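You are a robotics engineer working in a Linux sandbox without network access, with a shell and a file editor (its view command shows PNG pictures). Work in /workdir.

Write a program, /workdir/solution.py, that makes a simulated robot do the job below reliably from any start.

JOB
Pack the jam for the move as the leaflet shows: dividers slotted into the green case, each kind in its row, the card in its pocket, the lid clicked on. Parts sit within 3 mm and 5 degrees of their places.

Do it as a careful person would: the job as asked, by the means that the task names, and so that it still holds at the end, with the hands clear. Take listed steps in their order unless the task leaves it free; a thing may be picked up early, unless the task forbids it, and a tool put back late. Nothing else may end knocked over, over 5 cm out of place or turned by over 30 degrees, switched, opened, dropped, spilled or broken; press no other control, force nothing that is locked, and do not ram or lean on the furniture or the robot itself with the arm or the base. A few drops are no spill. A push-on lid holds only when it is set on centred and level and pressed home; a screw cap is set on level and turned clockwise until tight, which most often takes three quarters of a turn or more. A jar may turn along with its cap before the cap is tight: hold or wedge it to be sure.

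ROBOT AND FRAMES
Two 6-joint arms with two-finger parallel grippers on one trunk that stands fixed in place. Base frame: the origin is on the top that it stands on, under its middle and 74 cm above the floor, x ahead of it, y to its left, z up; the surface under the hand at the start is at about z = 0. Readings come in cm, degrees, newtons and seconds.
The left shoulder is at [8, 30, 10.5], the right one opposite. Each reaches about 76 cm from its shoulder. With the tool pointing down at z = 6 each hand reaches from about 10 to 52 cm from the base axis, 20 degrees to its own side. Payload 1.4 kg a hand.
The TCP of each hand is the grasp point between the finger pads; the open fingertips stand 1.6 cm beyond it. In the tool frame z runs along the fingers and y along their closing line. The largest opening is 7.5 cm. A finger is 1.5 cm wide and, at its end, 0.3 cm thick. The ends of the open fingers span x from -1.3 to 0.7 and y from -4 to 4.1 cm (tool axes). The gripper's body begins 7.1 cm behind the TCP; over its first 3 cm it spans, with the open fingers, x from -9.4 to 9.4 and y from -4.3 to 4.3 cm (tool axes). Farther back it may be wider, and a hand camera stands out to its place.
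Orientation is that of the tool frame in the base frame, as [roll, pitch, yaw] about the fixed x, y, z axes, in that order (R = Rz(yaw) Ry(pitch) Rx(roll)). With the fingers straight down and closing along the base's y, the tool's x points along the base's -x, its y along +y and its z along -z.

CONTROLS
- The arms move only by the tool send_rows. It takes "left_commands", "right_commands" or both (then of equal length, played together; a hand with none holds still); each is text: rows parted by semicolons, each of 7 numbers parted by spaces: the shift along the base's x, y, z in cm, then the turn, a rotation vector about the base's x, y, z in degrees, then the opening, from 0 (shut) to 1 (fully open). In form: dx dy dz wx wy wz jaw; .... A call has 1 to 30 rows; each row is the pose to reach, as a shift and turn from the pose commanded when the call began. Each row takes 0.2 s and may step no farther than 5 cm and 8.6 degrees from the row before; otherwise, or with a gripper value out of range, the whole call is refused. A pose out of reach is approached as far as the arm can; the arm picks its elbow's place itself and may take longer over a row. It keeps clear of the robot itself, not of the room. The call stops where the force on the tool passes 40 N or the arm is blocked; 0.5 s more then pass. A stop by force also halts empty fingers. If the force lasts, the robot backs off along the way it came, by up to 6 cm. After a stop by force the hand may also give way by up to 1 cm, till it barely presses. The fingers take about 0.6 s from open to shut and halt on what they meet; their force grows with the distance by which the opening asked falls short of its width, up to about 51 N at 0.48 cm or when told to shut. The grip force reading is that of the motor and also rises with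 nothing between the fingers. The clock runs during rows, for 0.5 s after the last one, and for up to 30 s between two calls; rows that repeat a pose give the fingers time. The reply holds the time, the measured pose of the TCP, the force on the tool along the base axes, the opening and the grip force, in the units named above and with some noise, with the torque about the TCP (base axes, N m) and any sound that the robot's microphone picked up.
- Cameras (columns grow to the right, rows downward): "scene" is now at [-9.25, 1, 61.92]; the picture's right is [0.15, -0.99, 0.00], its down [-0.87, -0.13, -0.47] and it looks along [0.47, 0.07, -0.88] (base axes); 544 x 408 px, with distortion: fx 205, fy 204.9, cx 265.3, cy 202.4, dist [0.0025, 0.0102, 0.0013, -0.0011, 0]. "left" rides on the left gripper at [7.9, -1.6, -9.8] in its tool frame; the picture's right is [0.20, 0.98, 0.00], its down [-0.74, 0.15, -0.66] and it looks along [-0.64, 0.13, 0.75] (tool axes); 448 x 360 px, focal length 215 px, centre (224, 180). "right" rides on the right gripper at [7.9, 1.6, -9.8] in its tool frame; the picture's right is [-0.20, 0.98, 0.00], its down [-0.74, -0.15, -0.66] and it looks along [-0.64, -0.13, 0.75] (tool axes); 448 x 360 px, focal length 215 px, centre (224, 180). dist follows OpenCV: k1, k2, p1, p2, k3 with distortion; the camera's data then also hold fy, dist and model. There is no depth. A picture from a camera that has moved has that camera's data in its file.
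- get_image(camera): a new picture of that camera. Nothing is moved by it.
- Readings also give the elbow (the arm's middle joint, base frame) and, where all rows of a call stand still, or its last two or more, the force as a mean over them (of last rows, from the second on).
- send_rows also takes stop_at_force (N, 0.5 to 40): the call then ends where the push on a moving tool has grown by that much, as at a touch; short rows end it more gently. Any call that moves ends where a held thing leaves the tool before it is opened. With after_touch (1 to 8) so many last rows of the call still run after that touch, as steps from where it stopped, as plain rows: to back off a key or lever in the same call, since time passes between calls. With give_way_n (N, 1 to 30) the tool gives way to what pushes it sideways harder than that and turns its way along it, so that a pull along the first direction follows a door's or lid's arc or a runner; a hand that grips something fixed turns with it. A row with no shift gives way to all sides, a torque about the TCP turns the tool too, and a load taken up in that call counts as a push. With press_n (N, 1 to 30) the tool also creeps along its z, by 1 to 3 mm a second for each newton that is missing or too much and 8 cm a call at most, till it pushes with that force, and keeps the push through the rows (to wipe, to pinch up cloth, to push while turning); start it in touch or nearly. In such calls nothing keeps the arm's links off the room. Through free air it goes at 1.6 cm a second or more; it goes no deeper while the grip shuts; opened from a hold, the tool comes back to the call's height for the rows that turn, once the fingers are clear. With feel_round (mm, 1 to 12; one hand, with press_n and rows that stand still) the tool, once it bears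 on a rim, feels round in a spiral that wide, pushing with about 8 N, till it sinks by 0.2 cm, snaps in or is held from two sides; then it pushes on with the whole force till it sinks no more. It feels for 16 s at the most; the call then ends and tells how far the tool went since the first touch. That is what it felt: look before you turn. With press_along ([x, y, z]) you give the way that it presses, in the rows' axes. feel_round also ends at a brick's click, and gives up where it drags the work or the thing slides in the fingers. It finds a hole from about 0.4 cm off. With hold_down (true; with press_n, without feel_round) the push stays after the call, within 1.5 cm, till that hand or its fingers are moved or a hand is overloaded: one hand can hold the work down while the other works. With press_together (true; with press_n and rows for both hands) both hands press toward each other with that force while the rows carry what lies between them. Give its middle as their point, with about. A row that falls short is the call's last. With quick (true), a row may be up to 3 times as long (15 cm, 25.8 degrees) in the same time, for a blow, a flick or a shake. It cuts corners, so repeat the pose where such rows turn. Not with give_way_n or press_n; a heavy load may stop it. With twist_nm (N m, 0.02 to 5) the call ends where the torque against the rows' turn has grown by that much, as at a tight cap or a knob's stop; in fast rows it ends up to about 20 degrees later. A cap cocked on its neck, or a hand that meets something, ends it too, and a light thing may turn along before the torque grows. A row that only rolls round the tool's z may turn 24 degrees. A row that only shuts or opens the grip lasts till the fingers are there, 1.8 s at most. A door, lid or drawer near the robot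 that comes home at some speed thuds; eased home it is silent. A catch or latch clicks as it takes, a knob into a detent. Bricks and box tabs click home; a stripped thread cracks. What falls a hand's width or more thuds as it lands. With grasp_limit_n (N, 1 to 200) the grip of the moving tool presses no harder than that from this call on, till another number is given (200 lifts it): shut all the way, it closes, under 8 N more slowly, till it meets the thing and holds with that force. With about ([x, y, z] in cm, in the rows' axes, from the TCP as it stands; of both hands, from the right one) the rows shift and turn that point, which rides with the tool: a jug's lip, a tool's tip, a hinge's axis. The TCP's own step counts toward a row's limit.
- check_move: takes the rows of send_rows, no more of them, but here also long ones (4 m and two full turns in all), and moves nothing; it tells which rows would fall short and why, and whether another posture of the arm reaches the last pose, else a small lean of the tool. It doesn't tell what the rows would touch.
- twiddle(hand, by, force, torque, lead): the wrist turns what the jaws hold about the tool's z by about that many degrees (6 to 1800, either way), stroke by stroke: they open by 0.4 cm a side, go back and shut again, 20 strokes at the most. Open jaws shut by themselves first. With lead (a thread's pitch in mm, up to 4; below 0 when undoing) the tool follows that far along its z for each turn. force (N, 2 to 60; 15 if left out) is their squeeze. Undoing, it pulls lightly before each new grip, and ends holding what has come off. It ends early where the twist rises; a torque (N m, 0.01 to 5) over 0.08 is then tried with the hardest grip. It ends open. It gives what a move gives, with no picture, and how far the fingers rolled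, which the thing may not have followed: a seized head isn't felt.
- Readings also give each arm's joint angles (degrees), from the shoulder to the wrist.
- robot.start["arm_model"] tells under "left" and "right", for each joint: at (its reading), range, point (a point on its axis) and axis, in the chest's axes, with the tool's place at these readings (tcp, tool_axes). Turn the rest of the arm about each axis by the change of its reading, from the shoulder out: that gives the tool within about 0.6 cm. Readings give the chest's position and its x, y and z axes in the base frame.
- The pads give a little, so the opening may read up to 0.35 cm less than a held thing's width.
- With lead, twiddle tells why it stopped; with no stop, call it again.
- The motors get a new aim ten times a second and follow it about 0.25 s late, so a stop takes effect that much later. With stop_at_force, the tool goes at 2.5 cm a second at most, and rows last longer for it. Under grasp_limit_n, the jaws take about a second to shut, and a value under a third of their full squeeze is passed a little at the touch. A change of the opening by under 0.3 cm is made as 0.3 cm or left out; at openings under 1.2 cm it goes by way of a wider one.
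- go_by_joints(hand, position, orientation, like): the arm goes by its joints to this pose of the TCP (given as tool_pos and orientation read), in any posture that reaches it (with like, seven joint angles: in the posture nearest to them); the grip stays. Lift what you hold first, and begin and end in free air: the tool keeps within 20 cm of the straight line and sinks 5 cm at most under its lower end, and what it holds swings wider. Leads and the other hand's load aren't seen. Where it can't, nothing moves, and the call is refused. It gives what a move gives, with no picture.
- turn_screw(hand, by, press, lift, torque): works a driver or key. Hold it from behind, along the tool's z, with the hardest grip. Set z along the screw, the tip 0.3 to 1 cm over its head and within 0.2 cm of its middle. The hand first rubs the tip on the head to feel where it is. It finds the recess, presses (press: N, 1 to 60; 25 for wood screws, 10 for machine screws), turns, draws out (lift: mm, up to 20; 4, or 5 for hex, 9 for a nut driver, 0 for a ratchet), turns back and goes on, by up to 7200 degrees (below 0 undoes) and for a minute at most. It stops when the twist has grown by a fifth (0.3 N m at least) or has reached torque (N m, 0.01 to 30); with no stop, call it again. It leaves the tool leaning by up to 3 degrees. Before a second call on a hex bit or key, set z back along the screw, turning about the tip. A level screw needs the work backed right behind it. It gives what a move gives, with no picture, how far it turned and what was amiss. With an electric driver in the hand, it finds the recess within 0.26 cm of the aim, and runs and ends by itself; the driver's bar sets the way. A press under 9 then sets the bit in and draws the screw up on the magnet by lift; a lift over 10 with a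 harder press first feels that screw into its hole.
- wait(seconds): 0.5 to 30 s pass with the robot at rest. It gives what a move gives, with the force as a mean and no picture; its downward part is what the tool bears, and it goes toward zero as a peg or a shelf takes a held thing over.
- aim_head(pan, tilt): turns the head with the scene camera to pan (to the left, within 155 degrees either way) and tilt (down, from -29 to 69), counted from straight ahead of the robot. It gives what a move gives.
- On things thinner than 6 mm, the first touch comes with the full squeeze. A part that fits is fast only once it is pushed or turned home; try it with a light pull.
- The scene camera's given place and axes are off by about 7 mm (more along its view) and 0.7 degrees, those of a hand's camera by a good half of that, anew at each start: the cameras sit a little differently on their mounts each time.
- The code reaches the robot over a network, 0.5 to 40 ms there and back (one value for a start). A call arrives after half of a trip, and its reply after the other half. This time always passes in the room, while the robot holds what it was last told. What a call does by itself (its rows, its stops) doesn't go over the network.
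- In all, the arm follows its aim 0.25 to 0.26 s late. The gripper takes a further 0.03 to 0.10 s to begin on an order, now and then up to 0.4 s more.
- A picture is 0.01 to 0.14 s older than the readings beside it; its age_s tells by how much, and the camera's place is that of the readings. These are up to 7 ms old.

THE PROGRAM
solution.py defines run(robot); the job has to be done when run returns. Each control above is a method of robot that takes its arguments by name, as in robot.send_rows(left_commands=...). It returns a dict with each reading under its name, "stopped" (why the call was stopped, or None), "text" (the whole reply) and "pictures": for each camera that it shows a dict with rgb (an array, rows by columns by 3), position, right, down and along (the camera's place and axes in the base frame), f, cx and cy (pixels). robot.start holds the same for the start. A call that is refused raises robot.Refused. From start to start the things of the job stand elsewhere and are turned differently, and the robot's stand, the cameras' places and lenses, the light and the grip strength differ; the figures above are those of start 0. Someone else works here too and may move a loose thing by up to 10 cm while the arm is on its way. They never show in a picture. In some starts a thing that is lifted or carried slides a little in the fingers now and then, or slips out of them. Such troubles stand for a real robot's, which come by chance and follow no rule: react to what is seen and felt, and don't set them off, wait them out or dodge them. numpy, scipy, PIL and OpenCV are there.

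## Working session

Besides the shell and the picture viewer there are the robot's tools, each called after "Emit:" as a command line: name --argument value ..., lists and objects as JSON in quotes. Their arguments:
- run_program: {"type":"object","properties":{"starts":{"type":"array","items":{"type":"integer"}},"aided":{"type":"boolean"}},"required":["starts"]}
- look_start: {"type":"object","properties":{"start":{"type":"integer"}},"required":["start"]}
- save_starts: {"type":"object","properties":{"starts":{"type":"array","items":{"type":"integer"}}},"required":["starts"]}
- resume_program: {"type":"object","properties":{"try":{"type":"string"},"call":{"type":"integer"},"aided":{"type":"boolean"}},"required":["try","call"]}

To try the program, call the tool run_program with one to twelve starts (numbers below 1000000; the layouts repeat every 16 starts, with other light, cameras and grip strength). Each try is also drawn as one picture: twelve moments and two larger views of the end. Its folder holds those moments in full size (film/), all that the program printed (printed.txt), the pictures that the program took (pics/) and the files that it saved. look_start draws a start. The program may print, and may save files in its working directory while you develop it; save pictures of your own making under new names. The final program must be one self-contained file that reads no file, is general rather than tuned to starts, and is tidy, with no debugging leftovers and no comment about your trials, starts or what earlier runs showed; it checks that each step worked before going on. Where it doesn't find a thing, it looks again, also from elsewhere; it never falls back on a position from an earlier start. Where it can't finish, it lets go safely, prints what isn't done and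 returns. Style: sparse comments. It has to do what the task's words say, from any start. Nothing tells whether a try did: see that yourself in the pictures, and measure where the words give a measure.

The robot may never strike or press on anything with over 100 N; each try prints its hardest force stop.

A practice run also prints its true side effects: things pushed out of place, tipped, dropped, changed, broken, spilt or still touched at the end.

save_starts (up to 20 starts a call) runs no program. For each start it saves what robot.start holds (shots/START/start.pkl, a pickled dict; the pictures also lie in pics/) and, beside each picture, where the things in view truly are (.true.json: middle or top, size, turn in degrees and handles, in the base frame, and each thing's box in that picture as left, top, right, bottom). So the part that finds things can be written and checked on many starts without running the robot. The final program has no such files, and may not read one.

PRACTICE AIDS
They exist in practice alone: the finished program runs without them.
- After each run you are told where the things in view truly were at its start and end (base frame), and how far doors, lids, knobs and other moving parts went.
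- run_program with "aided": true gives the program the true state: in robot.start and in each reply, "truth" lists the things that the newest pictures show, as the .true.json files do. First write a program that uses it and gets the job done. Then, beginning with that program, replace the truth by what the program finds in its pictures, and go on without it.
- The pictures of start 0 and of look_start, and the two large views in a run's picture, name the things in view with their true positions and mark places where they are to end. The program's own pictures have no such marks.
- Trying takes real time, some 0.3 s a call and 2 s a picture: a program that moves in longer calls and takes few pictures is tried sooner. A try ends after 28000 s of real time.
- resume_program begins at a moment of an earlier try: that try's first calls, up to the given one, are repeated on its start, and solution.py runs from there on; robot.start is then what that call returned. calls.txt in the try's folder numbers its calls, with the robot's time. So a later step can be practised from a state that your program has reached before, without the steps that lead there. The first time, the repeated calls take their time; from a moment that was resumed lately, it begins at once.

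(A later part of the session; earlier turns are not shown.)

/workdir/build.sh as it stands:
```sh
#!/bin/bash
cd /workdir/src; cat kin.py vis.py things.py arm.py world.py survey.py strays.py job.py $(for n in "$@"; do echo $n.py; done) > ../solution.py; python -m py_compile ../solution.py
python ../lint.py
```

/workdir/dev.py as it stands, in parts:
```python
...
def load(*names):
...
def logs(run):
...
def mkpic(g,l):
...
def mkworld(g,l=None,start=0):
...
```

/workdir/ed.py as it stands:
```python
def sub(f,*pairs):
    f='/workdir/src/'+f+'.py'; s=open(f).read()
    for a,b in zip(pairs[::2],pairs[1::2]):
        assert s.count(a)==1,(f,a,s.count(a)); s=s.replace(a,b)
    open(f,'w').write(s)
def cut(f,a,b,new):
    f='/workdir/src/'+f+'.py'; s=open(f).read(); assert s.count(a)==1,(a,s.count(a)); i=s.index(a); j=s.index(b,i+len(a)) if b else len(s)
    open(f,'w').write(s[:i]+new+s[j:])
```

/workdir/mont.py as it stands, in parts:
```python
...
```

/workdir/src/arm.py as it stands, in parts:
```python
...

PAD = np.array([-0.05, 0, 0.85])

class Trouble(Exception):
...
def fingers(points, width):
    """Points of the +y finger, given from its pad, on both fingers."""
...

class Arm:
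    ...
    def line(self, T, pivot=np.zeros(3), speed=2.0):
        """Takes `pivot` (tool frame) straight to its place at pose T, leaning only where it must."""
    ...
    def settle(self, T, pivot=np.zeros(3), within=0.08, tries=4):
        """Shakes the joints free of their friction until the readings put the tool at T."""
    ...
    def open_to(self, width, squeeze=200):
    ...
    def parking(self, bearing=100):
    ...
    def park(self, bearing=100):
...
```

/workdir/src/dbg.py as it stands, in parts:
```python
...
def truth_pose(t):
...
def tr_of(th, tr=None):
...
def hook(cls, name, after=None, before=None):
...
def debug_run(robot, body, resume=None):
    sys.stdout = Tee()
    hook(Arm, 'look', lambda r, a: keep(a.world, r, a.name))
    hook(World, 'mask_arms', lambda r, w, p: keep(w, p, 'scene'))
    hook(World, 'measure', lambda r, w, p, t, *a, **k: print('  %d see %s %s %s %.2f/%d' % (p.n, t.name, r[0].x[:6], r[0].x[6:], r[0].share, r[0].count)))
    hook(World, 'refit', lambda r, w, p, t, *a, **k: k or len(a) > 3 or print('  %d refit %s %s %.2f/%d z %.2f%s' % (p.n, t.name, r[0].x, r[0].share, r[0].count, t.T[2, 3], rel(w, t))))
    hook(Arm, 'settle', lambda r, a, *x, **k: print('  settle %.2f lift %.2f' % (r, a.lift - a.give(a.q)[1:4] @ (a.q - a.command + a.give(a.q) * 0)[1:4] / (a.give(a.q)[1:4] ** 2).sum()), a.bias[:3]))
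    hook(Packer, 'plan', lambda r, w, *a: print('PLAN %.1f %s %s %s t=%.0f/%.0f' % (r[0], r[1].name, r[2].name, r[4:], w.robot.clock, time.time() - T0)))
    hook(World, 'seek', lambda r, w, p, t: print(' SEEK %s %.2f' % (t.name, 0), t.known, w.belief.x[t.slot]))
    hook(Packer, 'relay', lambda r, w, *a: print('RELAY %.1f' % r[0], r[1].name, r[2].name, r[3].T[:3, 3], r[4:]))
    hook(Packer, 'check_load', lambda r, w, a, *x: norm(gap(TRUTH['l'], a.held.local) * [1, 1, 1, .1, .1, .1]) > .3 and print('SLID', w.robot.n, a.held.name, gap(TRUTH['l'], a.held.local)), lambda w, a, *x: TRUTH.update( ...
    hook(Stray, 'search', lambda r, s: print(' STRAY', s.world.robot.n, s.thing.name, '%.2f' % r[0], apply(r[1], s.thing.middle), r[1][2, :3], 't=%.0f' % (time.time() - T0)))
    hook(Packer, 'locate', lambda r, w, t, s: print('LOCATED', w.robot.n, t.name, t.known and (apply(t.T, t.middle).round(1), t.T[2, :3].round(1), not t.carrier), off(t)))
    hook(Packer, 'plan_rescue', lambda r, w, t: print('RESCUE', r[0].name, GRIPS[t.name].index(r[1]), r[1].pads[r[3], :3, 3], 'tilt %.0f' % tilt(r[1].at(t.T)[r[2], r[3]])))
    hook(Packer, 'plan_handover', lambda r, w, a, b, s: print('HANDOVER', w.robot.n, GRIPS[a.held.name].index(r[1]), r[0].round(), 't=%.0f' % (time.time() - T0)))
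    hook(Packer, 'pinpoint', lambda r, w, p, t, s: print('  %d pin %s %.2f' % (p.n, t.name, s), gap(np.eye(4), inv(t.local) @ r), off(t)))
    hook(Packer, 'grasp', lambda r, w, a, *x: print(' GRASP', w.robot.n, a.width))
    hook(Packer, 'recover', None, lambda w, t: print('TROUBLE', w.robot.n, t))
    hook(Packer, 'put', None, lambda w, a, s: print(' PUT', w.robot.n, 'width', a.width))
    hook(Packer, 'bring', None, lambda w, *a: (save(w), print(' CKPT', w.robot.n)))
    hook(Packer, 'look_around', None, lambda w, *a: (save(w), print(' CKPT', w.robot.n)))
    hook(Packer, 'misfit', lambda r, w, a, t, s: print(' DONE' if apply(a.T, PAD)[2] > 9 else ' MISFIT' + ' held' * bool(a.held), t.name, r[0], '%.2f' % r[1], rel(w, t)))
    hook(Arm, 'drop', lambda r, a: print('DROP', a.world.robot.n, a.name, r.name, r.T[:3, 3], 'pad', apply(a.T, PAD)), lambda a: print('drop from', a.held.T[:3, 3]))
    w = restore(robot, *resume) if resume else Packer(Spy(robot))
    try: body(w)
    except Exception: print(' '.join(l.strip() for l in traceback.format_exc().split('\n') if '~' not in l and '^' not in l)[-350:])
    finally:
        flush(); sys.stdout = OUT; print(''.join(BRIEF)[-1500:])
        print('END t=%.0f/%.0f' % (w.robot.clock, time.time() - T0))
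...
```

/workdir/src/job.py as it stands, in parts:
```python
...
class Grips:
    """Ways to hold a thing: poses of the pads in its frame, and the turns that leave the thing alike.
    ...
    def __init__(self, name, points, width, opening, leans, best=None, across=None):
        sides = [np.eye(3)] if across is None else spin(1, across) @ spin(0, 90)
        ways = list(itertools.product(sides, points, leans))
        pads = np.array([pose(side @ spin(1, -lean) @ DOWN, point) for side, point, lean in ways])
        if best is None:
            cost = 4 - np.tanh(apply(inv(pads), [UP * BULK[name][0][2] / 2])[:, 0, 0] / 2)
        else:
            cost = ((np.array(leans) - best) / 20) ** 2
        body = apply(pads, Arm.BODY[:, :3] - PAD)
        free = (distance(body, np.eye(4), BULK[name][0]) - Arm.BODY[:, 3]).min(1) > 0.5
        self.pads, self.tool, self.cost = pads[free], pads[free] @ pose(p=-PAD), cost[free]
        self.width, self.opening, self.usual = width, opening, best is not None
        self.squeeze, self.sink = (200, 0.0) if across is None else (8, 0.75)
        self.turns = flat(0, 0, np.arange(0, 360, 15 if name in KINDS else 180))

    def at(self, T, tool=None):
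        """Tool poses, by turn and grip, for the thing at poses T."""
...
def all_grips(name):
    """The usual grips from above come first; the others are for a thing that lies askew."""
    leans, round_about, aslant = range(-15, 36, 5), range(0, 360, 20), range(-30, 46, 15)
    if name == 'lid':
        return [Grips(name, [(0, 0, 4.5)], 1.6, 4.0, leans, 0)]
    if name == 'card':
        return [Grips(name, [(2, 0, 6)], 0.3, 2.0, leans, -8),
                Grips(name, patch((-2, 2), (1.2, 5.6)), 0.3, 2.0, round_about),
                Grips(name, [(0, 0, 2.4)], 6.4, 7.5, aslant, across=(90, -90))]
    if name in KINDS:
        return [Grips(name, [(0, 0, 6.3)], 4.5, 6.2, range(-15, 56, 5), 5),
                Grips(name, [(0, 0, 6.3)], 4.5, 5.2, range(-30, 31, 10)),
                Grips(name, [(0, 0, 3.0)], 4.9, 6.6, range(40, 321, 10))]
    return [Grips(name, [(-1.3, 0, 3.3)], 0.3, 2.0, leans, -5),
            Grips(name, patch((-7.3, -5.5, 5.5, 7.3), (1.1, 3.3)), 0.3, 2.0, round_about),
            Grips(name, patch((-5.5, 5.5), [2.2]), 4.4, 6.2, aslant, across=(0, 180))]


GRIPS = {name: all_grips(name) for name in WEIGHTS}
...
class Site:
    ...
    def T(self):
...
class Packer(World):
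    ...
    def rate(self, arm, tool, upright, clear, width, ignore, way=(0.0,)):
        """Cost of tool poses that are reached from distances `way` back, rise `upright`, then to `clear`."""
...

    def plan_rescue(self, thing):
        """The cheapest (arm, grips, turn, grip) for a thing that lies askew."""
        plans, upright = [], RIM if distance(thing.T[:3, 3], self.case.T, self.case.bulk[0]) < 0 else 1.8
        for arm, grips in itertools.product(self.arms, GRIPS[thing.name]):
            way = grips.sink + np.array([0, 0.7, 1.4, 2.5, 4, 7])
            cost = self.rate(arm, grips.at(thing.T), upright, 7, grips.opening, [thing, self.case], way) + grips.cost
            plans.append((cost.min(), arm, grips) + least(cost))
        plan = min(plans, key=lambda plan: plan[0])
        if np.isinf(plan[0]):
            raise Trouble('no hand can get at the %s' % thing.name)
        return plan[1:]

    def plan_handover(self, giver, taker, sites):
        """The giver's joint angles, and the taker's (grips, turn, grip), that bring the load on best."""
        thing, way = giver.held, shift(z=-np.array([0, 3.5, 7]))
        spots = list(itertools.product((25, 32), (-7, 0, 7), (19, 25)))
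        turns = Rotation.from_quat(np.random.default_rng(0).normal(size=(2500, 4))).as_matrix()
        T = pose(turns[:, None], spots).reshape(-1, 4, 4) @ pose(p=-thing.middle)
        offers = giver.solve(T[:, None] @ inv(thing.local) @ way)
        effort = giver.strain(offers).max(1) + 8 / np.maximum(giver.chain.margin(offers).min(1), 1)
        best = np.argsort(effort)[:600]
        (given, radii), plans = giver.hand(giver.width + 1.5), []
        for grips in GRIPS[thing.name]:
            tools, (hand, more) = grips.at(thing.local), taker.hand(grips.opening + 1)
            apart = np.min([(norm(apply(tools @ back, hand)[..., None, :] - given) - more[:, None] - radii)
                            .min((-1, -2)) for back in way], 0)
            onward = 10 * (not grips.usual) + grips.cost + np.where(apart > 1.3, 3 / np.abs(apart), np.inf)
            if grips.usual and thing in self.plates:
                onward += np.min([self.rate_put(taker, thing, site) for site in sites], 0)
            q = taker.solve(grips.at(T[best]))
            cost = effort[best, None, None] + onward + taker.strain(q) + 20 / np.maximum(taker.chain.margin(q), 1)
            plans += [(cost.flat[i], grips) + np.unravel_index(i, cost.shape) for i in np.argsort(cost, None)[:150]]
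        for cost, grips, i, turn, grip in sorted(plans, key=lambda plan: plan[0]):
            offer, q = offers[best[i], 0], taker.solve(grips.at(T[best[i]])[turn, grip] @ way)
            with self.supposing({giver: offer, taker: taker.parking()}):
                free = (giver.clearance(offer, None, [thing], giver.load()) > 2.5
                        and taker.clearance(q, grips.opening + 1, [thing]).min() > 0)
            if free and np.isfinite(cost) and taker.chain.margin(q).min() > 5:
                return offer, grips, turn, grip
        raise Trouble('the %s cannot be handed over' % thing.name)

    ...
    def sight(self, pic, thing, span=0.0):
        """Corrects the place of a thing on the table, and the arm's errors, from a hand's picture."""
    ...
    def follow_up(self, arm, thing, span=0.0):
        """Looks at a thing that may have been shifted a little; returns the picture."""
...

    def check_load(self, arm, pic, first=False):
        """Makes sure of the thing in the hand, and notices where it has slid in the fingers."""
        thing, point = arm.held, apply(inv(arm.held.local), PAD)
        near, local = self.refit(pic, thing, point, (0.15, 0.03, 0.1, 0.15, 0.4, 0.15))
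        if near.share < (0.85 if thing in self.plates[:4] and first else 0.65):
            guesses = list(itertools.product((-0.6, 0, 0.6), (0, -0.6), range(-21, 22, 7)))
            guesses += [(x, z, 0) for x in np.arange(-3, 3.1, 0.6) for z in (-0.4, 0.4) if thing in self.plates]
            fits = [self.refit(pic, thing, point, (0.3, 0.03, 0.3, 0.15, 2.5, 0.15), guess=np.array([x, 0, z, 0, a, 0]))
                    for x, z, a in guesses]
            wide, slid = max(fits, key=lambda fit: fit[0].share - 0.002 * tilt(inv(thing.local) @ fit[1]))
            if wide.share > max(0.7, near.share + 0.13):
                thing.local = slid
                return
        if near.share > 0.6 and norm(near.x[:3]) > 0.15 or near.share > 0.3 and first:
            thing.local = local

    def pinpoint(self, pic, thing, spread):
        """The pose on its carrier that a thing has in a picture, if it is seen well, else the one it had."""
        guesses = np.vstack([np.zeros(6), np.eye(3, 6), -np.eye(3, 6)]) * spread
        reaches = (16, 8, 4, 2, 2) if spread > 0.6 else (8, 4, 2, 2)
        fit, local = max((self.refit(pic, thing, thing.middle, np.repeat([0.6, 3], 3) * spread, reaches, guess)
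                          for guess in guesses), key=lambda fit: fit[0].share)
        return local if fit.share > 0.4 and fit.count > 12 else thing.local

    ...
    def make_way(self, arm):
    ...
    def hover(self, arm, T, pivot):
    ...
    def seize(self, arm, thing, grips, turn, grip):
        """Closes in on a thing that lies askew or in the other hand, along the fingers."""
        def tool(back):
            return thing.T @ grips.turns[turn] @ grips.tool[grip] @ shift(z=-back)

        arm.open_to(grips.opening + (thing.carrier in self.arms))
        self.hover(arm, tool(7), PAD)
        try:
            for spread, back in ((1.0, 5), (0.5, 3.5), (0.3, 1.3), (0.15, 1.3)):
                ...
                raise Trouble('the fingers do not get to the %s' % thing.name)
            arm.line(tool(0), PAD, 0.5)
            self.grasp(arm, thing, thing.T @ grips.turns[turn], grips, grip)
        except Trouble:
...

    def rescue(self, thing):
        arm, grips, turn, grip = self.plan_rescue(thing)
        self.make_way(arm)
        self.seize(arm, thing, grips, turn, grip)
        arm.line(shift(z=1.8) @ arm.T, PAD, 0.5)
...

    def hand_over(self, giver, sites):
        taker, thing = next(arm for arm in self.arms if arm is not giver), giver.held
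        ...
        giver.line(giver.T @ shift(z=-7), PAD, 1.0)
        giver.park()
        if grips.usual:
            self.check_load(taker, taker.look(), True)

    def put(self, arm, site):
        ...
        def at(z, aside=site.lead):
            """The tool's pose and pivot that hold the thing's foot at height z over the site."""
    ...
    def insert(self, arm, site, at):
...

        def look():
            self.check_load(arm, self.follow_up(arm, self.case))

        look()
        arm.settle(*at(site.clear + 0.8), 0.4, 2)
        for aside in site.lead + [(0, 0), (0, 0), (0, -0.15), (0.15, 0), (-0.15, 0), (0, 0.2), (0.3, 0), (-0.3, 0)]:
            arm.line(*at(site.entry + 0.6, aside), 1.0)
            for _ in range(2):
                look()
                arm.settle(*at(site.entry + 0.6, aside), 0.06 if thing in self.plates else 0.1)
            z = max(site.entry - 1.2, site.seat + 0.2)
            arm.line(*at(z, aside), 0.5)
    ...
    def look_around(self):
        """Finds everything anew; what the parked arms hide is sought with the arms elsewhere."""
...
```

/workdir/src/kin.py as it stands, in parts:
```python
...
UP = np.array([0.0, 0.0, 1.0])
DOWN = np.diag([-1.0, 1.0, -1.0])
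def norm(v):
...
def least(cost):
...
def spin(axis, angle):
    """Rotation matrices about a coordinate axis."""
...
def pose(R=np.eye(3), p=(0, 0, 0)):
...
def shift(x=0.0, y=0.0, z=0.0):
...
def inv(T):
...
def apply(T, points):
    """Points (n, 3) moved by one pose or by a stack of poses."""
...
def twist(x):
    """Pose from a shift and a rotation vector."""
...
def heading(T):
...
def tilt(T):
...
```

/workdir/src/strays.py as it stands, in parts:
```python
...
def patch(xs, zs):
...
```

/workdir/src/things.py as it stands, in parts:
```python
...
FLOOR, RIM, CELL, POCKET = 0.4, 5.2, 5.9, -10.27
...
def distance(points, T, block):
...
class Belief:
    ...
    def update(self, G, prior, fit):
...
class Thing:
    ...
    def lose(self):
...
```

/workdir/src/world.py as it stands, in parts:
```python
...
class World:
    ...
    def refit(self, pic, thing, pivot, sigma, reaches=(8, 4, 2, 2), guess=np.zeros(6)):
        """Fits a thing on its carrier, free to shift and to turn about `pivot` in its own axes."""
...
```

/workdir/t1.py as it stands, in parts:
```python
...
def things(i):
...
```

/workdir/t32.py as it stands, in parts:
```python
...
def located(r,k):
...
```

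```bash
cd /workdir && cat src/survey.py
```

```text
    # The scene camera

    def scene_pictures(self):
        pictures = []
        for pan in (50, -50, 0):
            self.note(self.robot.aim_head(pan=pan, tilt=58))
            pictures.append(self.picture('scene'))
            pictures[-1].T = pictures[-1].T @ self.head
            self.mask_arms(pictures[-1])
        return pictures

    def mask_arms(self, pic):
        cube = np.array([(x, y, z) for x in (-1, 1) for y in (-1, 1) for z in (-1, 1)]) * 0.75
        pieces = [([UP * 2], 5), ([UP * 2, (-10, 0, 35)], 2.5)]
        for arm in self.arms:
            hand, radii, links, thickness = arm.spheres(arm.q, arm.width)
            pieces += [([arm.chain.base + UP * 3, links[0]], thickness), (links[:5], thickness),
                       (links[5:], thickness), ([links[-1], hand[radii.argmax()]], thickness), (hand, 2)]
        for centres, radius in pieces:
            points = apply(inv(pic.T), (np.array(centres)[:, None] + cube * radius).reshape(-1, 3))
            if points[:, 2].min() > 3:
                pic.hide(points, 1)

    def table_grid(self, step):
        x, y = np.meshgrid(np.arange(-6, 70, step), np.arange(-78, 78, step), indexing='ij')
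        return np.stack([x, y, 0 * x], -1)

    def plan_view(self, pictures, key, grid):
        """A colour at the grid's points: the mean of the pictures that show them, else nan."""
        total = count = 0
        for pic in pictures:
            uv = pic.pixels(grid)
            seen = pic.shows(uv)
            total, count = total + key(pic.sample(uv)) * seen, count + seen
        return np.where(count > 0, total / np.maximum(count, 1), np.nan)

    def find_leaflet(self, pictures):
        """Its foot is a straight step from the table's wood to pale card."""
        grid = self.table_grid(0.5)
        wood = np.nan_to_num(self.plan_view(pictures, lambda c: ramp(chroma(c)[1], -0.13, -0.22), grid), nan=0.5)
        across = cv2.blur(wood, (80, 1))
        step = cv2.blur(np.roll(across, 3, 0) - np.roll(across, -3, 0), (1, 3))
        i, j = np.unravel_index(np.where(np.abs(grid[..., 0] - 48) < 13, step, -1).argmax(), step.shape)
        sides = np.convolve(wood[i + 4:i + 16].mean(0), np.r_[[1] * 10, [-1] * 89, [1] * 10], 'same')
        j = np.where(np.abs(np.arange(len(sides)) - j) < 40, sides, -np.inf).argmax()
        self.leaflet = grid[i, j, 0] - 0.5, grid[i, j, 1], 23.0

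    def behind_leaflet(self, pic, points):
        x, y, half = self.leaflet
        foot = pic.on_plane(pic.pixels(points), 0.0)
        return (points[..., 0] > x - 2) & (np.abs(points[..., 1] - y) < half - 3 + 0.15 * (foot[..., 0] - x))

    def seeds(self, pictures, key, height, size):
        grid = self.table_grid(0.5) + UP * height
        amount = np.nan_to_num(self.plan_view(pictures, key, grid)) * ~self.behind_leaflet(pictures[-1], grid)
        amount = cv2.GaussianBlur(amount, (0, 0), size)
        for _ in range(3):
            point = grid.reshape(-1, 3)[amount.argmax()]
            amount *= norm(grid - point) > 8
            yield point[:2]

    def without_known(self, pictures):
        """The pictures with everything masked that has been accounted for."""
        pictures = [copy.deepcopy(pic) for pic in pictures]
        for pic in pictures:
            for thing in self.present():
                points = apply(inv(pic.T) @ thing.T, np.vstack([skin(block) for block in thing.bulk]))
                if points[:, 2].min() > 10 and thing is not self.rack:
                    pic.hide(points, 1)
        return pictures

    def best_view(self, pictures, thing):
        views = [p.pixels(apply(thing.T, thing.skin)) for p in pictures]
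        return pictures[np.argmax([p.shows(uv, 10).sum() - norm(uv - p.centre).mean() / 300
                                   for p, uv in zip(pictures, views)])]

    def hidden(self, pictures, thing):
        pic = self.best_view(pictures, thing)
        return pic.shows(pic.pixels(apply(thing.T, thing.skin))).mean() < 0.9

    def gone(self, pictures, thing):
        pic = self.best_view(pictures, thing)
        score = self.search(pic, thing, thing.T, 1.5, 0.3, (-3, 0, 3))[0]
        return score < self.MARKS[thing.name][-1] and not self.hidden(pictures, thing)

    def seek(self, pictures, thing):
        """Finds an upright thing where its colour shows, or near where it was last."""
        key, height, size, period, enough = self.MARKS[thing.name]
        last, turns, best = thing.T, np.arange(0, period, 7.5), (enough, None)
        pictures = self.without_known(pictures)
        seeds = list(self.seeds(pictures, key, height, size))
        if thing.seen:
            seeds += [last[:2, 3] + (x, y) for x in (-8, 0, 8) for y in (-8, 0, 8)]
            turns = heading(last) + np.arange(-45, 46, 7.5)
        for seed in seeds:
            thing.stand(flat(*seed), (1, 1, 4))
            pic = self.best_view(pictures, thing)
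            spot = self.search(pic, thing, thing.T, 4.2, 0.6, turns, 30)[1]
            score, spot = self.search(pic, thing, spot, 0.9, 0.3, np.arange(-6, 7, 2), 30)
            if score > best[0]:
                best = score, spot @ flat(*self.scene_fit(pic, thing, spot).x)
        thing.stand(last if best[1] is None else best[1], (0.7, 0.7, 3))
        thing.known = best[1] is not None
        thing.seen |= thing.known

    def scene_fit(self, pic, thing, spot):
        def place(y):
            return inv(pic.T) @ spot @ flat(*y)

        return Fit(pic, lambda y, _: self.outlines(pic, thing, place(y)), place, np.diag([0.3, 0.3, 16]), (3, 2))

    def pocket_evidence(self, pic):
        """For each side of the case, how much green shows where a pocket would stand out."""
        pocket = np.array([(x, y, z) for x in range(-3, 4) for y, z in ((-10.6, 2.8), (-10.5, 1.5), (-10.2, 2.9))])
        T, evidence = inv(pic.T) @ self.case.T, np.zeros(4)
        for side in range(4):
            uv = pic.project(apply(T @ flat(0, 0, 90 * side), pocket))
            bare = np.isinf(self.case.shapes[0].depth(T @ flat(0, 0, 90 * side + 180), pic.rays(uv)))
            evidence[side] = ((green(pic.sample(uv[:, None])[:, 0]) - 0.55) * (bare & pic.shows(uv))).sum()
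        return evidence

    def turn_to_pocket(self, evidence):
        self.pocket = self.pocket + evidence
        self.belief.x[self.case.slot[2]] += 90 * self.pocket.argmax()
        self.pocket = np.roll(self.pocket, -self.pocket.argmax())

    def calibrate_head(self, pictures):
        """How the scene camera sits on the head, from the case as the hands have measured it."""
        x, prior = np.zeros(6), np.diag([0.7, 0.7, 1.2, 0.7, 0.7, 0.7]) ** 2
        for pic in pictures:
            def place(y):
                return inv(pic.T @ twist(x + y)) @ self.case.T

            fit = Fit(pic, lambda y, _: self.outlines(pic, self.case, place(y)), place, prior, (10, 6, 3, 2))
            if fit.share > 0.5:
                x, prior = x + fit.x, fit.cov + np.diag([0.1] * 3 + [0.15] * 3) ** 2
        return twist(x)

    def cap_scores(self, pic, key, grid):
        """How much each point looks like the middle of a cap that ends on its far side."""
        image = key(pic.rgb).astype(np.float32)
        away = (grid - pic.T[:3, 3]) * [1, 1, 0]
        away /= norm(away)[..., None] + 1e-6
        side = np.cross(UP, away)

        def ring(radius, angles):
            uv = [pic.pixels(grid + radius * (np.cos(a) * away + np.sin(a) * side)) for a in np.radians(angles)]
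            seen = np.array([pic.shows(u) for u in uv])
            total = (np.array([pic.sample(u, image) for u in uv]) * seen).sum(0)
            return total / np.maximum(seen.sum(0), 1), seen.mean(0)

        inside, seen = ring(1.65, range(0, 360, 30))
        outside, seen_outside = ring(2.85, range(-100, 101, 25))
        return (0.8 * inside + 0.2 * ring(0, [0])[0] - outside) * (seen > 0.7) * (seen_outside > 0.6)

    def find_jars(self, pictures):
        grid = self.table_grid(0.4) + UP * JAR_TOP
        allowed = ~self.behind_leaflet(pictures[-1], grid)
        for thing in [self.case] + self.plates:
            if thing in self.present():
                allowed &= distance(grid - UP * 4.5, thing.T, thing.bulk[0]) > 1.5
        for name, key in KINDS.items():
            score = np.max([self.cap_scores(pic, key, grid) for pic in pictures], 0) * allowed
            for jar in sorted((j for j in self.jars if j.name == name and not j.carrier), key=lambda j: not j.seen):
                if not jar.seen and score.max() > 0.75:
                    jar.stand(flat(*grid.reshape(-1, 3)[score.argmax(), :2]), (0.8, 0.8, 1))
                    jar.seen = True
                away = norm(grid[..., :2] - jar.xy)
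                if jar.known and not self.hidden(pictures, jar) and (score * (away < 2)).max() < 0.5:
                    jar.lose()
                score *= (away > 4.4) | (not jar.known)

    def find_case(self, pictures):
        self.seek(pictures, self.case)
        if self.case.known:
            self.turn_to_pocket(sum(self.pocket_evidence(pic) for pic in pictures))

    def survey(self, pictures):
        """Checks the things that are known and seeks those that must be upright."""
        stocked = any(plate.carrier is self.rack for plate in self.plates)
        for thing in [self.case] + [self.rack] * stocked + [self.lid] * (not self.lid.carrier):
            if thing.known and self.gone(pictures, thing):
                thing.lose()
            if not (thing.known or thing is self.lid and thing.seen):
                self.seek(pictures, thing)
        self.find_jars(pictures[-3:])
        self.find_jars(pictures)
        for thing in self.jars:
            if not thing.seen:
                self.seek(pictures, thing)
```

```bash
cd /workdir && python - <<'E'
from ed import *
cut('job','    def check_load(self, arm, pic, first=False):','    def pinpoint(', '''    def check_load(self, arm, pic, first=False, doubt=False):
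        """Makes sure of the thing in the hand, and notices where it has slid in the fingers."""
        thing, point = arm.held, apply(inv(arm.held.local), PAD)
        near, local = self.refit(pic, thing, point, (0.15, 0.03, 0.1, 0.15, 0.4, 0.15))
        if near.share < (0.93 if doubt else 0.65):
            guesses = list(itertools.product((-0.6, 0, 0.6), (0, -0.6), range(-21, 22, 7)))
            guesses += [(x, z, 0) for x in np.arange(-3, 3.1, 0.6) for z in (-0.9, 0, 0.9) if thing in self.plates]
            fits = [self.refit(pic, thing, point, (0.3, 0.03, 0.3, 0.15, 2.5, 0.15), guess=np.array([x, 0, z, 0, a, 0]))
                    for x, z, a in guesses]
            wide, slid = max(fits, key=lambda fit: fit[0].share - 0.002 * tilt(inv(thing.local) @ fit[1]))
            if wide.share > max(0.7, near.share + (0.06 if doubt else 0.13)):
                thing.local = slid
                return
        if near.share > 0.6 and norm(near.x[:3]) > 0.15 or near.share > 0.3 and first:
            thing.local = local

''')
E
cat > t33.py <<'E'
# in-hand checks over the case, with made-up slides
from dev import *
import time
g=load('kin','vis','things','arm','world','survey','strays','job','dbg'); globals().update(g)
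rng=np.random.default_rng(0); res={}
for r in sys.argv[1:]:
    L=logs(r); last=None
    for l in L:
        if l['tag']=='scene': continue
        w=mkworld(g,l); arm=w.arms[l['tag']=='right']; th=arm.held
        if not th or not w.case.known or norm(th.xy-w.case.xy)>11.5 or not 7<th.T[2,3]<10 or not l['truth']: continue
        i=w.things.index(th)
        if i==last: continue
        last=i; p=mkpic(g,l); p.arm=arm; g['TRUTH']['now']=l['truth']
        try: 
            w.sight(p,w.case); p.T=arm.T@arm.mount
        except Exception as e: print(e); continue
        t=tr_of(th); c=tr_of(w.case)
        if not t or not c: continue
        def err(): return apply(inv(truth_pose(c)),t['centre'])-apply(inv(w.case.T),apply(th.T,th.middle))
        base=th.local.copy(); e0=err(); point=apply(inv(base),PAD); s0=w.refit(p,th,point,(0.15, 0.03, 0.1, 0.15, 0.4, 0.15))[0].share
        w.check_load(arm,p,True,True); e1=err()
        x=np.array([rng.uniform(-2.5,2.5) if th in w.plates[:4] else rng.uniform(-.6,.6),0,rng.uniform(-.5,.5),0,rng.uniform(-8,8),0])
        th.local=base@pose(p=point)@twist(x)@pose(p=-point); w.check_load(arm,p,True,True); e2=err(); d=tilt(inv(base)@th.local)
        res.setdefault(th.name.split()[-1],[]).append([s0,norm(e0[:2]),norm(e1[:2]),norm(e2[:2]),abs(e2[2]),d])
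        if norm(e1[:2])>.3 or norm(e2[:2])>.45: print(r,l['n'],th.name,'%.2f'%s0,e0,e1,'| made',x[[0,2,4]],e2,'%.1f'%d)
for k,v in res.items(): v=np.array(v); print(k,len(v),'median',np.median(v,0),'90%',np.percentile(v,90,axis=0),'min share',v[:,0].min())
E
time python t33.py 022_start11 022_start1 022_start4 022_start5 019_start8 019_start2 019_start10 019_start12 2>&1 | tail -50; ls runs | grep 019
```

```text
022_start11 260 white divider 0.89 [-2.68  0.11 -0.16] [-0.07  0.13 -0.4 ] | made [-2.42  0.31  6.6 ] [-3.42  0.11 -0.07] 3.0
022_start4 348 blue divider 0.86 [ 0.03 -0.37  0.66] [ 0.03 -0.36  0.64] | made [ 0.94 -0.11 -5.84] [ 0.04 -0.33  0.49] 1.5
022_start4 428 card 1.00 [ 0.28 -0.14  0.65] [ 0.26 -0.15  0.67] | made [ 0.27  0.03 -3.04] [ 0.33 -0.16  0.75] 2.8
019_start8 163 blue divider 0.91 [-0.07 -0.08  0.09] [-0.07 -0.07  0.1 ] | made [ 1.48 -0.27 -7.17] [-0.07  0.89 -0.22] 3.6
019_start8 315 peach jar 0.87 [-0.06 -0.16  0.05] [-0.15 -0.27  0.13] | made [-0.07  0.45 -0.  ] [ 0.12 -0.   -0.12] 0.4
019_start8 548 lid 0.66 [ 0.01  0.03 -0.03] [ 0.01  0.03 -0.03] | made [ 0.51  0.47 -7.76] [ 0.77  0.03 -0.51] 7.8
019_start10 162 blue divider 0.98 [0.2  0.06 0.09] [0.2  0.06 0.11] | made [ 1.51  0.42 -3.74] [ 0.18 -1.41 -0.19] 2.1
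019_start10 489 fig jar 0.83 [ 0.09  0.04 -0.05] [ 0.09  0.04 -0.04] | made [ 0.37  0.06 -3.39] [0.36 0.32 0.14] 3.0
divider 26 median [0.98 0.08 0.06 0.08 0.22 0.7 ] 90% [1.   0.19 0.18 0.61 0.41 2.34] min share 0.8571428571428571
card 5 median [0.89 0.1  0.11 0.17 0.06 1.04] 90% [0.96 0.25 0.25 0.29 0.51 2.98] min share 0.8125
jar 27 median [0.86 0.1  0.1  0.13 0.09 1.62] 90% [0.92 0.17 0.23 0.29 0.17 2.77] min share 0.7125
lid 3 median [0.66 0.08 0.06 0.07 0.11 1.36] 90% [0.67 0.09 0.07 0.63 0.43 6.48] min share 0.6138613861386139
019_start10
019_start11
019_start12
019_start13
019_start14
019_start15
019_start7
019_start8
real	3m1.868s
user	3m1.281s
sys	0m0.340s
```

```bash
cd /workdir && python - <<'E'
from ed import *
sub('job',
"            guesses += [(x, z, 0) for x in np.arange(-3, 3.1, 0.6) for z in (-0.9, 0, 0.9) if thing in self.plates]\n",
"""            if thing in self.plates:
                guesses += itertools.product(np.arange(-3, 3.1, 0.75), (-0.6, 0.6), (-7, 0, 7))
""",
"""        def look():
            self.check_load(arm, self.follow_up(arm, self.case))

        look()
        arm.settle(*at(site.clear + 0.8), 0.4, 2)
        for aside in site.lead + [(0, 0), (0, 0), (0, -0.15), (0.15, 0), (-0.15, 0), (0, 0.2), (0.3, 0), (-0.3, 0)]:
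            arm.line(*at(site.entry + 0.6, aside), 1.0)
            for _ in range(2):
                look()
                arm.settle(*at(site.entry + 0.6, aside), 0.06 if thing in self.plates else 0.1)
""",
"""        def look(doubt=False):
            self.check_load(arm, self.follow_up(arm, self.case), doubt and thing in self.plates, doubt)

        look(thing in self.plates)
        arm.settle(*at(site.clear + 0.8), 0.4, 2)
        asides = site.lead + [(0, 0), (0, 0), (0, -0.15), (0.15, 0), (-0.15, 0), (0, 0.2), (0.3, 0), (-0.3, 0)]
        for attempt, aside in enumerate(asides):
            arm.line(*at(site.entry + 0.6, aside), 1.0)
            for doubt in (attempt % 3 == 2, False):
                look(doubt)
                arm.settle(*at(site.entry + 0.6, aside), 0.06 if thing in self.plates else 0.1)
""",
"""        giver.park()
        if grips.usual:
            self.check_load(taker, taker.look(), True)
""","""        giver.park()
""",
"self.squeeze, self.sink = (200, 0.0) if across is None else (8, 0.75)","self.squeeze, self.sink = (200, 0.0) if across is None else (8, 1.1)",
"Grips(name, patch((-5.5, 5.5), [2.2]), 4.4, 6.2, aslant, across=(0, 180))]","Grips(name, patch((-7, -5, 5, 7), [2.2]), 4.4, 5.8, aslant, across=(0, 180))]",
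"""            arm.line(tool(0), PAD, 0.5)
""","""            arm.line(tool(-0.3 if grips.sink and apply(thing.T, thing.middle)[2] < 1 else 0), PAD, 0.5)
""",
"""        arm, grips, turn, grip = self.plan_rescue(thing)
        self.make_way(arm)
""","""        cost, arm, grips, turn, grip = self.plan_rescue(thing, thing.T)
        if np.isinf(cost):
            return self.drag(thing)
        self.make_way(arm)
""",
"""    def hand_over(self, giver, sites):""","""    def drag(self, thing):
        arm, tool, move = self.plan_drag(thing)
        self.make_way(arm)
        arm.open_to(0)
        self.hover(arm, shift(z=7) @ tool, TIP)
        for spread, height in ((1.0, 4), (0.5, 1)):
            before, thing.local = apply(thing.T, thing.middle), self.pinpoint(arm.look(), thing, spread)
            tool = pose(p=apply(thing.T, thing.middle) - before) @ tool
            arm.settle(shift(z=height) @ tool, TIP, 0.3, 1)
        arm.lift = -4.0
        try:
            for T in (tool, move @ tool):
                arm.line(shift(z=-0.3) @ T, TIP, 0.6)
        finally:
            arm.lift, thing.local = 0.0, move @ thing.local
            thing.lose()
        self.look_around()

    def hand_over(self, giver, sites):""",
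)
cut('job','    def plan_rescue(self, thing):','    def plan_handover(','''    def plan_rescue(self, thing, T):
        """The cheapest (cost, arm, grips, turn, grip) for a thing that lies askew at pose T."""
        plans, T = [], shift(z=max(-apply(T, thing.skin)[:, 2].min(), 0)) @ T
        upright = RIM if distance(apply(T, thing.middle), self.case.T, self.case.bulk[0]) < 0 else 1.8
        for arm, grips in itertools.product(self.arms, GRIPS[thing.name]):
            way = grips.sink + np.array([0, 0.7, 1.4, 2.5, 4, 7])
            cost = self.rate(arm, grips.at(T), upright, 7, grips.opening, [thing, self.case], way) + grips.cost
            plans.append((cost.min(), arm, grips) + least(cost))
        return min(plans, key=lambda plan: plan[0])

    def plan_drag(self, thing):
        """The cheapest (arm, tool pose, move) that draws a thing under shut fingertips to where fingers fit."""
        ignore, middle, plans = [thing, self.case], apply(thing.T, thing.middle), [(np.inf,)]
        moves = np.concatenate([spin(2, np.arange(0, 360, 10))[:, :, 0] * length for length in (2, 4, 7, 11, 15)])
        paths = pose(p=moves[:, None] * np.linspace(0, 1, 9)[:, None])
        room = self.room(apply(paths @ thing.T, thing.skin) * [1, 1, 0] + UP * (middle[2] + 1.5), ignore).min(-1)
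        free = (room.min(1) > np.minimum(room[:, 0], 0.3) - 0.2) & (np.abs(middle + moves - (25, 0, 0)) < (25, 52, 9)).all(1)
        turns = spin(2, np.arange(0, 360, 15))[:, None] @ spin(1, -np.arange(-15, 31, 15)) @ DOWN
        tools = (pose(turns, middle + UP * (thing.bulk[0][1] + thing.bulk[0][3])) @ pose(p=-TIP)).reshape(-1, 4, 4)
        order = np.argsort(0.02 * norm(moves) - room[:, -1])
        for i in order[free[order]][:30:2] if thing is not self.lid else []:
            onward = self.plan_rescue(thing, paths[i, -1] @ thing.T)[0] + 0.1 * norm(moves[i])
            for arm in self.arms:
                cost = self.rate(arm, paths[i, ::4, None] @ tools, 1.8, 7, 0, ignore, (0.9, 3)).max(0) + onward
                plans.append((cost.min(), arm, tools[cost.argmin()], paths[i, -1]))
        plan = min(plans, key=lambda plan: plan[0])
        if np.isinf(plan[0]):
            raise Trouble('no hand can get at the %s' % thing.name)
        return plan[1:]

''')
sub('arm',"PAD = np.array([-0.05, 0, 0.85])","PAD, TIP = np.array([-0.05, 0, 0.85]), np.array([0.45, 0, 1.55])")
sub('dbg',"""lambda r, w, t: print('RESCUE', r[0].name, GRIPS[t.name].index(r[1]), r[1].pads[r[3], :3, 3], 'tilt %.0f' % tilt(r[1].at(t.T)[r[2], r[3]])))""",
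"""lambda r, w, t, T: np.allclose(T, t.T) and print('RESCUE %.1f' % r[0], r[1].name, GRIPS[t.name].index(r[2]), r[2].pads[r[4], :3, 3], 'tilt %.0f' % tilt(r[2].at(t.T)[r[3], r[4]])))
    hook(Packer, 'plan_drag', lambda r, w, t: print('DRAG', w.robot.n, r[0].name, r[2][:2, 3], 'tilt %.0f' % tilt(r[1])))""")
E
cat > t34.py <<'E'
from t32 import *
for a in sys.argv[1:]:
    r,n=a.split(':'); w,th=located(r,int(n)); t0=time.time()
    for b in w.arms: b.q=b.parking()
    p=w.plan_rescue(th,th.T); print(a,p[0],p[1].name,GRIPS[th.name].index(p[2]),p[2].pads[p[4],:3,3],'%.1fs'%(time.time()-t0))
    try:
        arm,tool,move=w.plan_drag(th); print('  drag',arm.name,move[:2,3],tilt(tool),heading(tool),w.plan_rescue(th,move@th.T)[0],'%.1fs'%(time.time()-t0))
    except Trouble as e: print(e)
E
python t34.py 022_start0:93 022_start3:91 022_start5:416
```

```text
022_start0:93 inf left 0 [-1.3  0.   3.3] 0.0s
  drag right [ 1.97 -0.35] 165.00000000000003 -135.0 3.632328311810086 0.5s
022_start3:91 5.260576506472728 right 2 [7.  0.  2.2] 0.1s
  drag right [ 1.97 -0.35] 165.00000000000003 -165.00000000000003 3.475120045382395 0.7s
022_start5:416 inf left 0 [2. 0. 6.] 0.0s
  drag right [ 1.37 -3.76] 180.0 149.99999999999997 4.327022103592801 1.3s
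```

```bash
cd /workdir && ./build.sh dbg ex6 ex10 ex11
```

```text
ATTR? w sum 288
LONG 1534         free = (room.min(1) > np.minimum(room[:, 0], 0.3) - 
```

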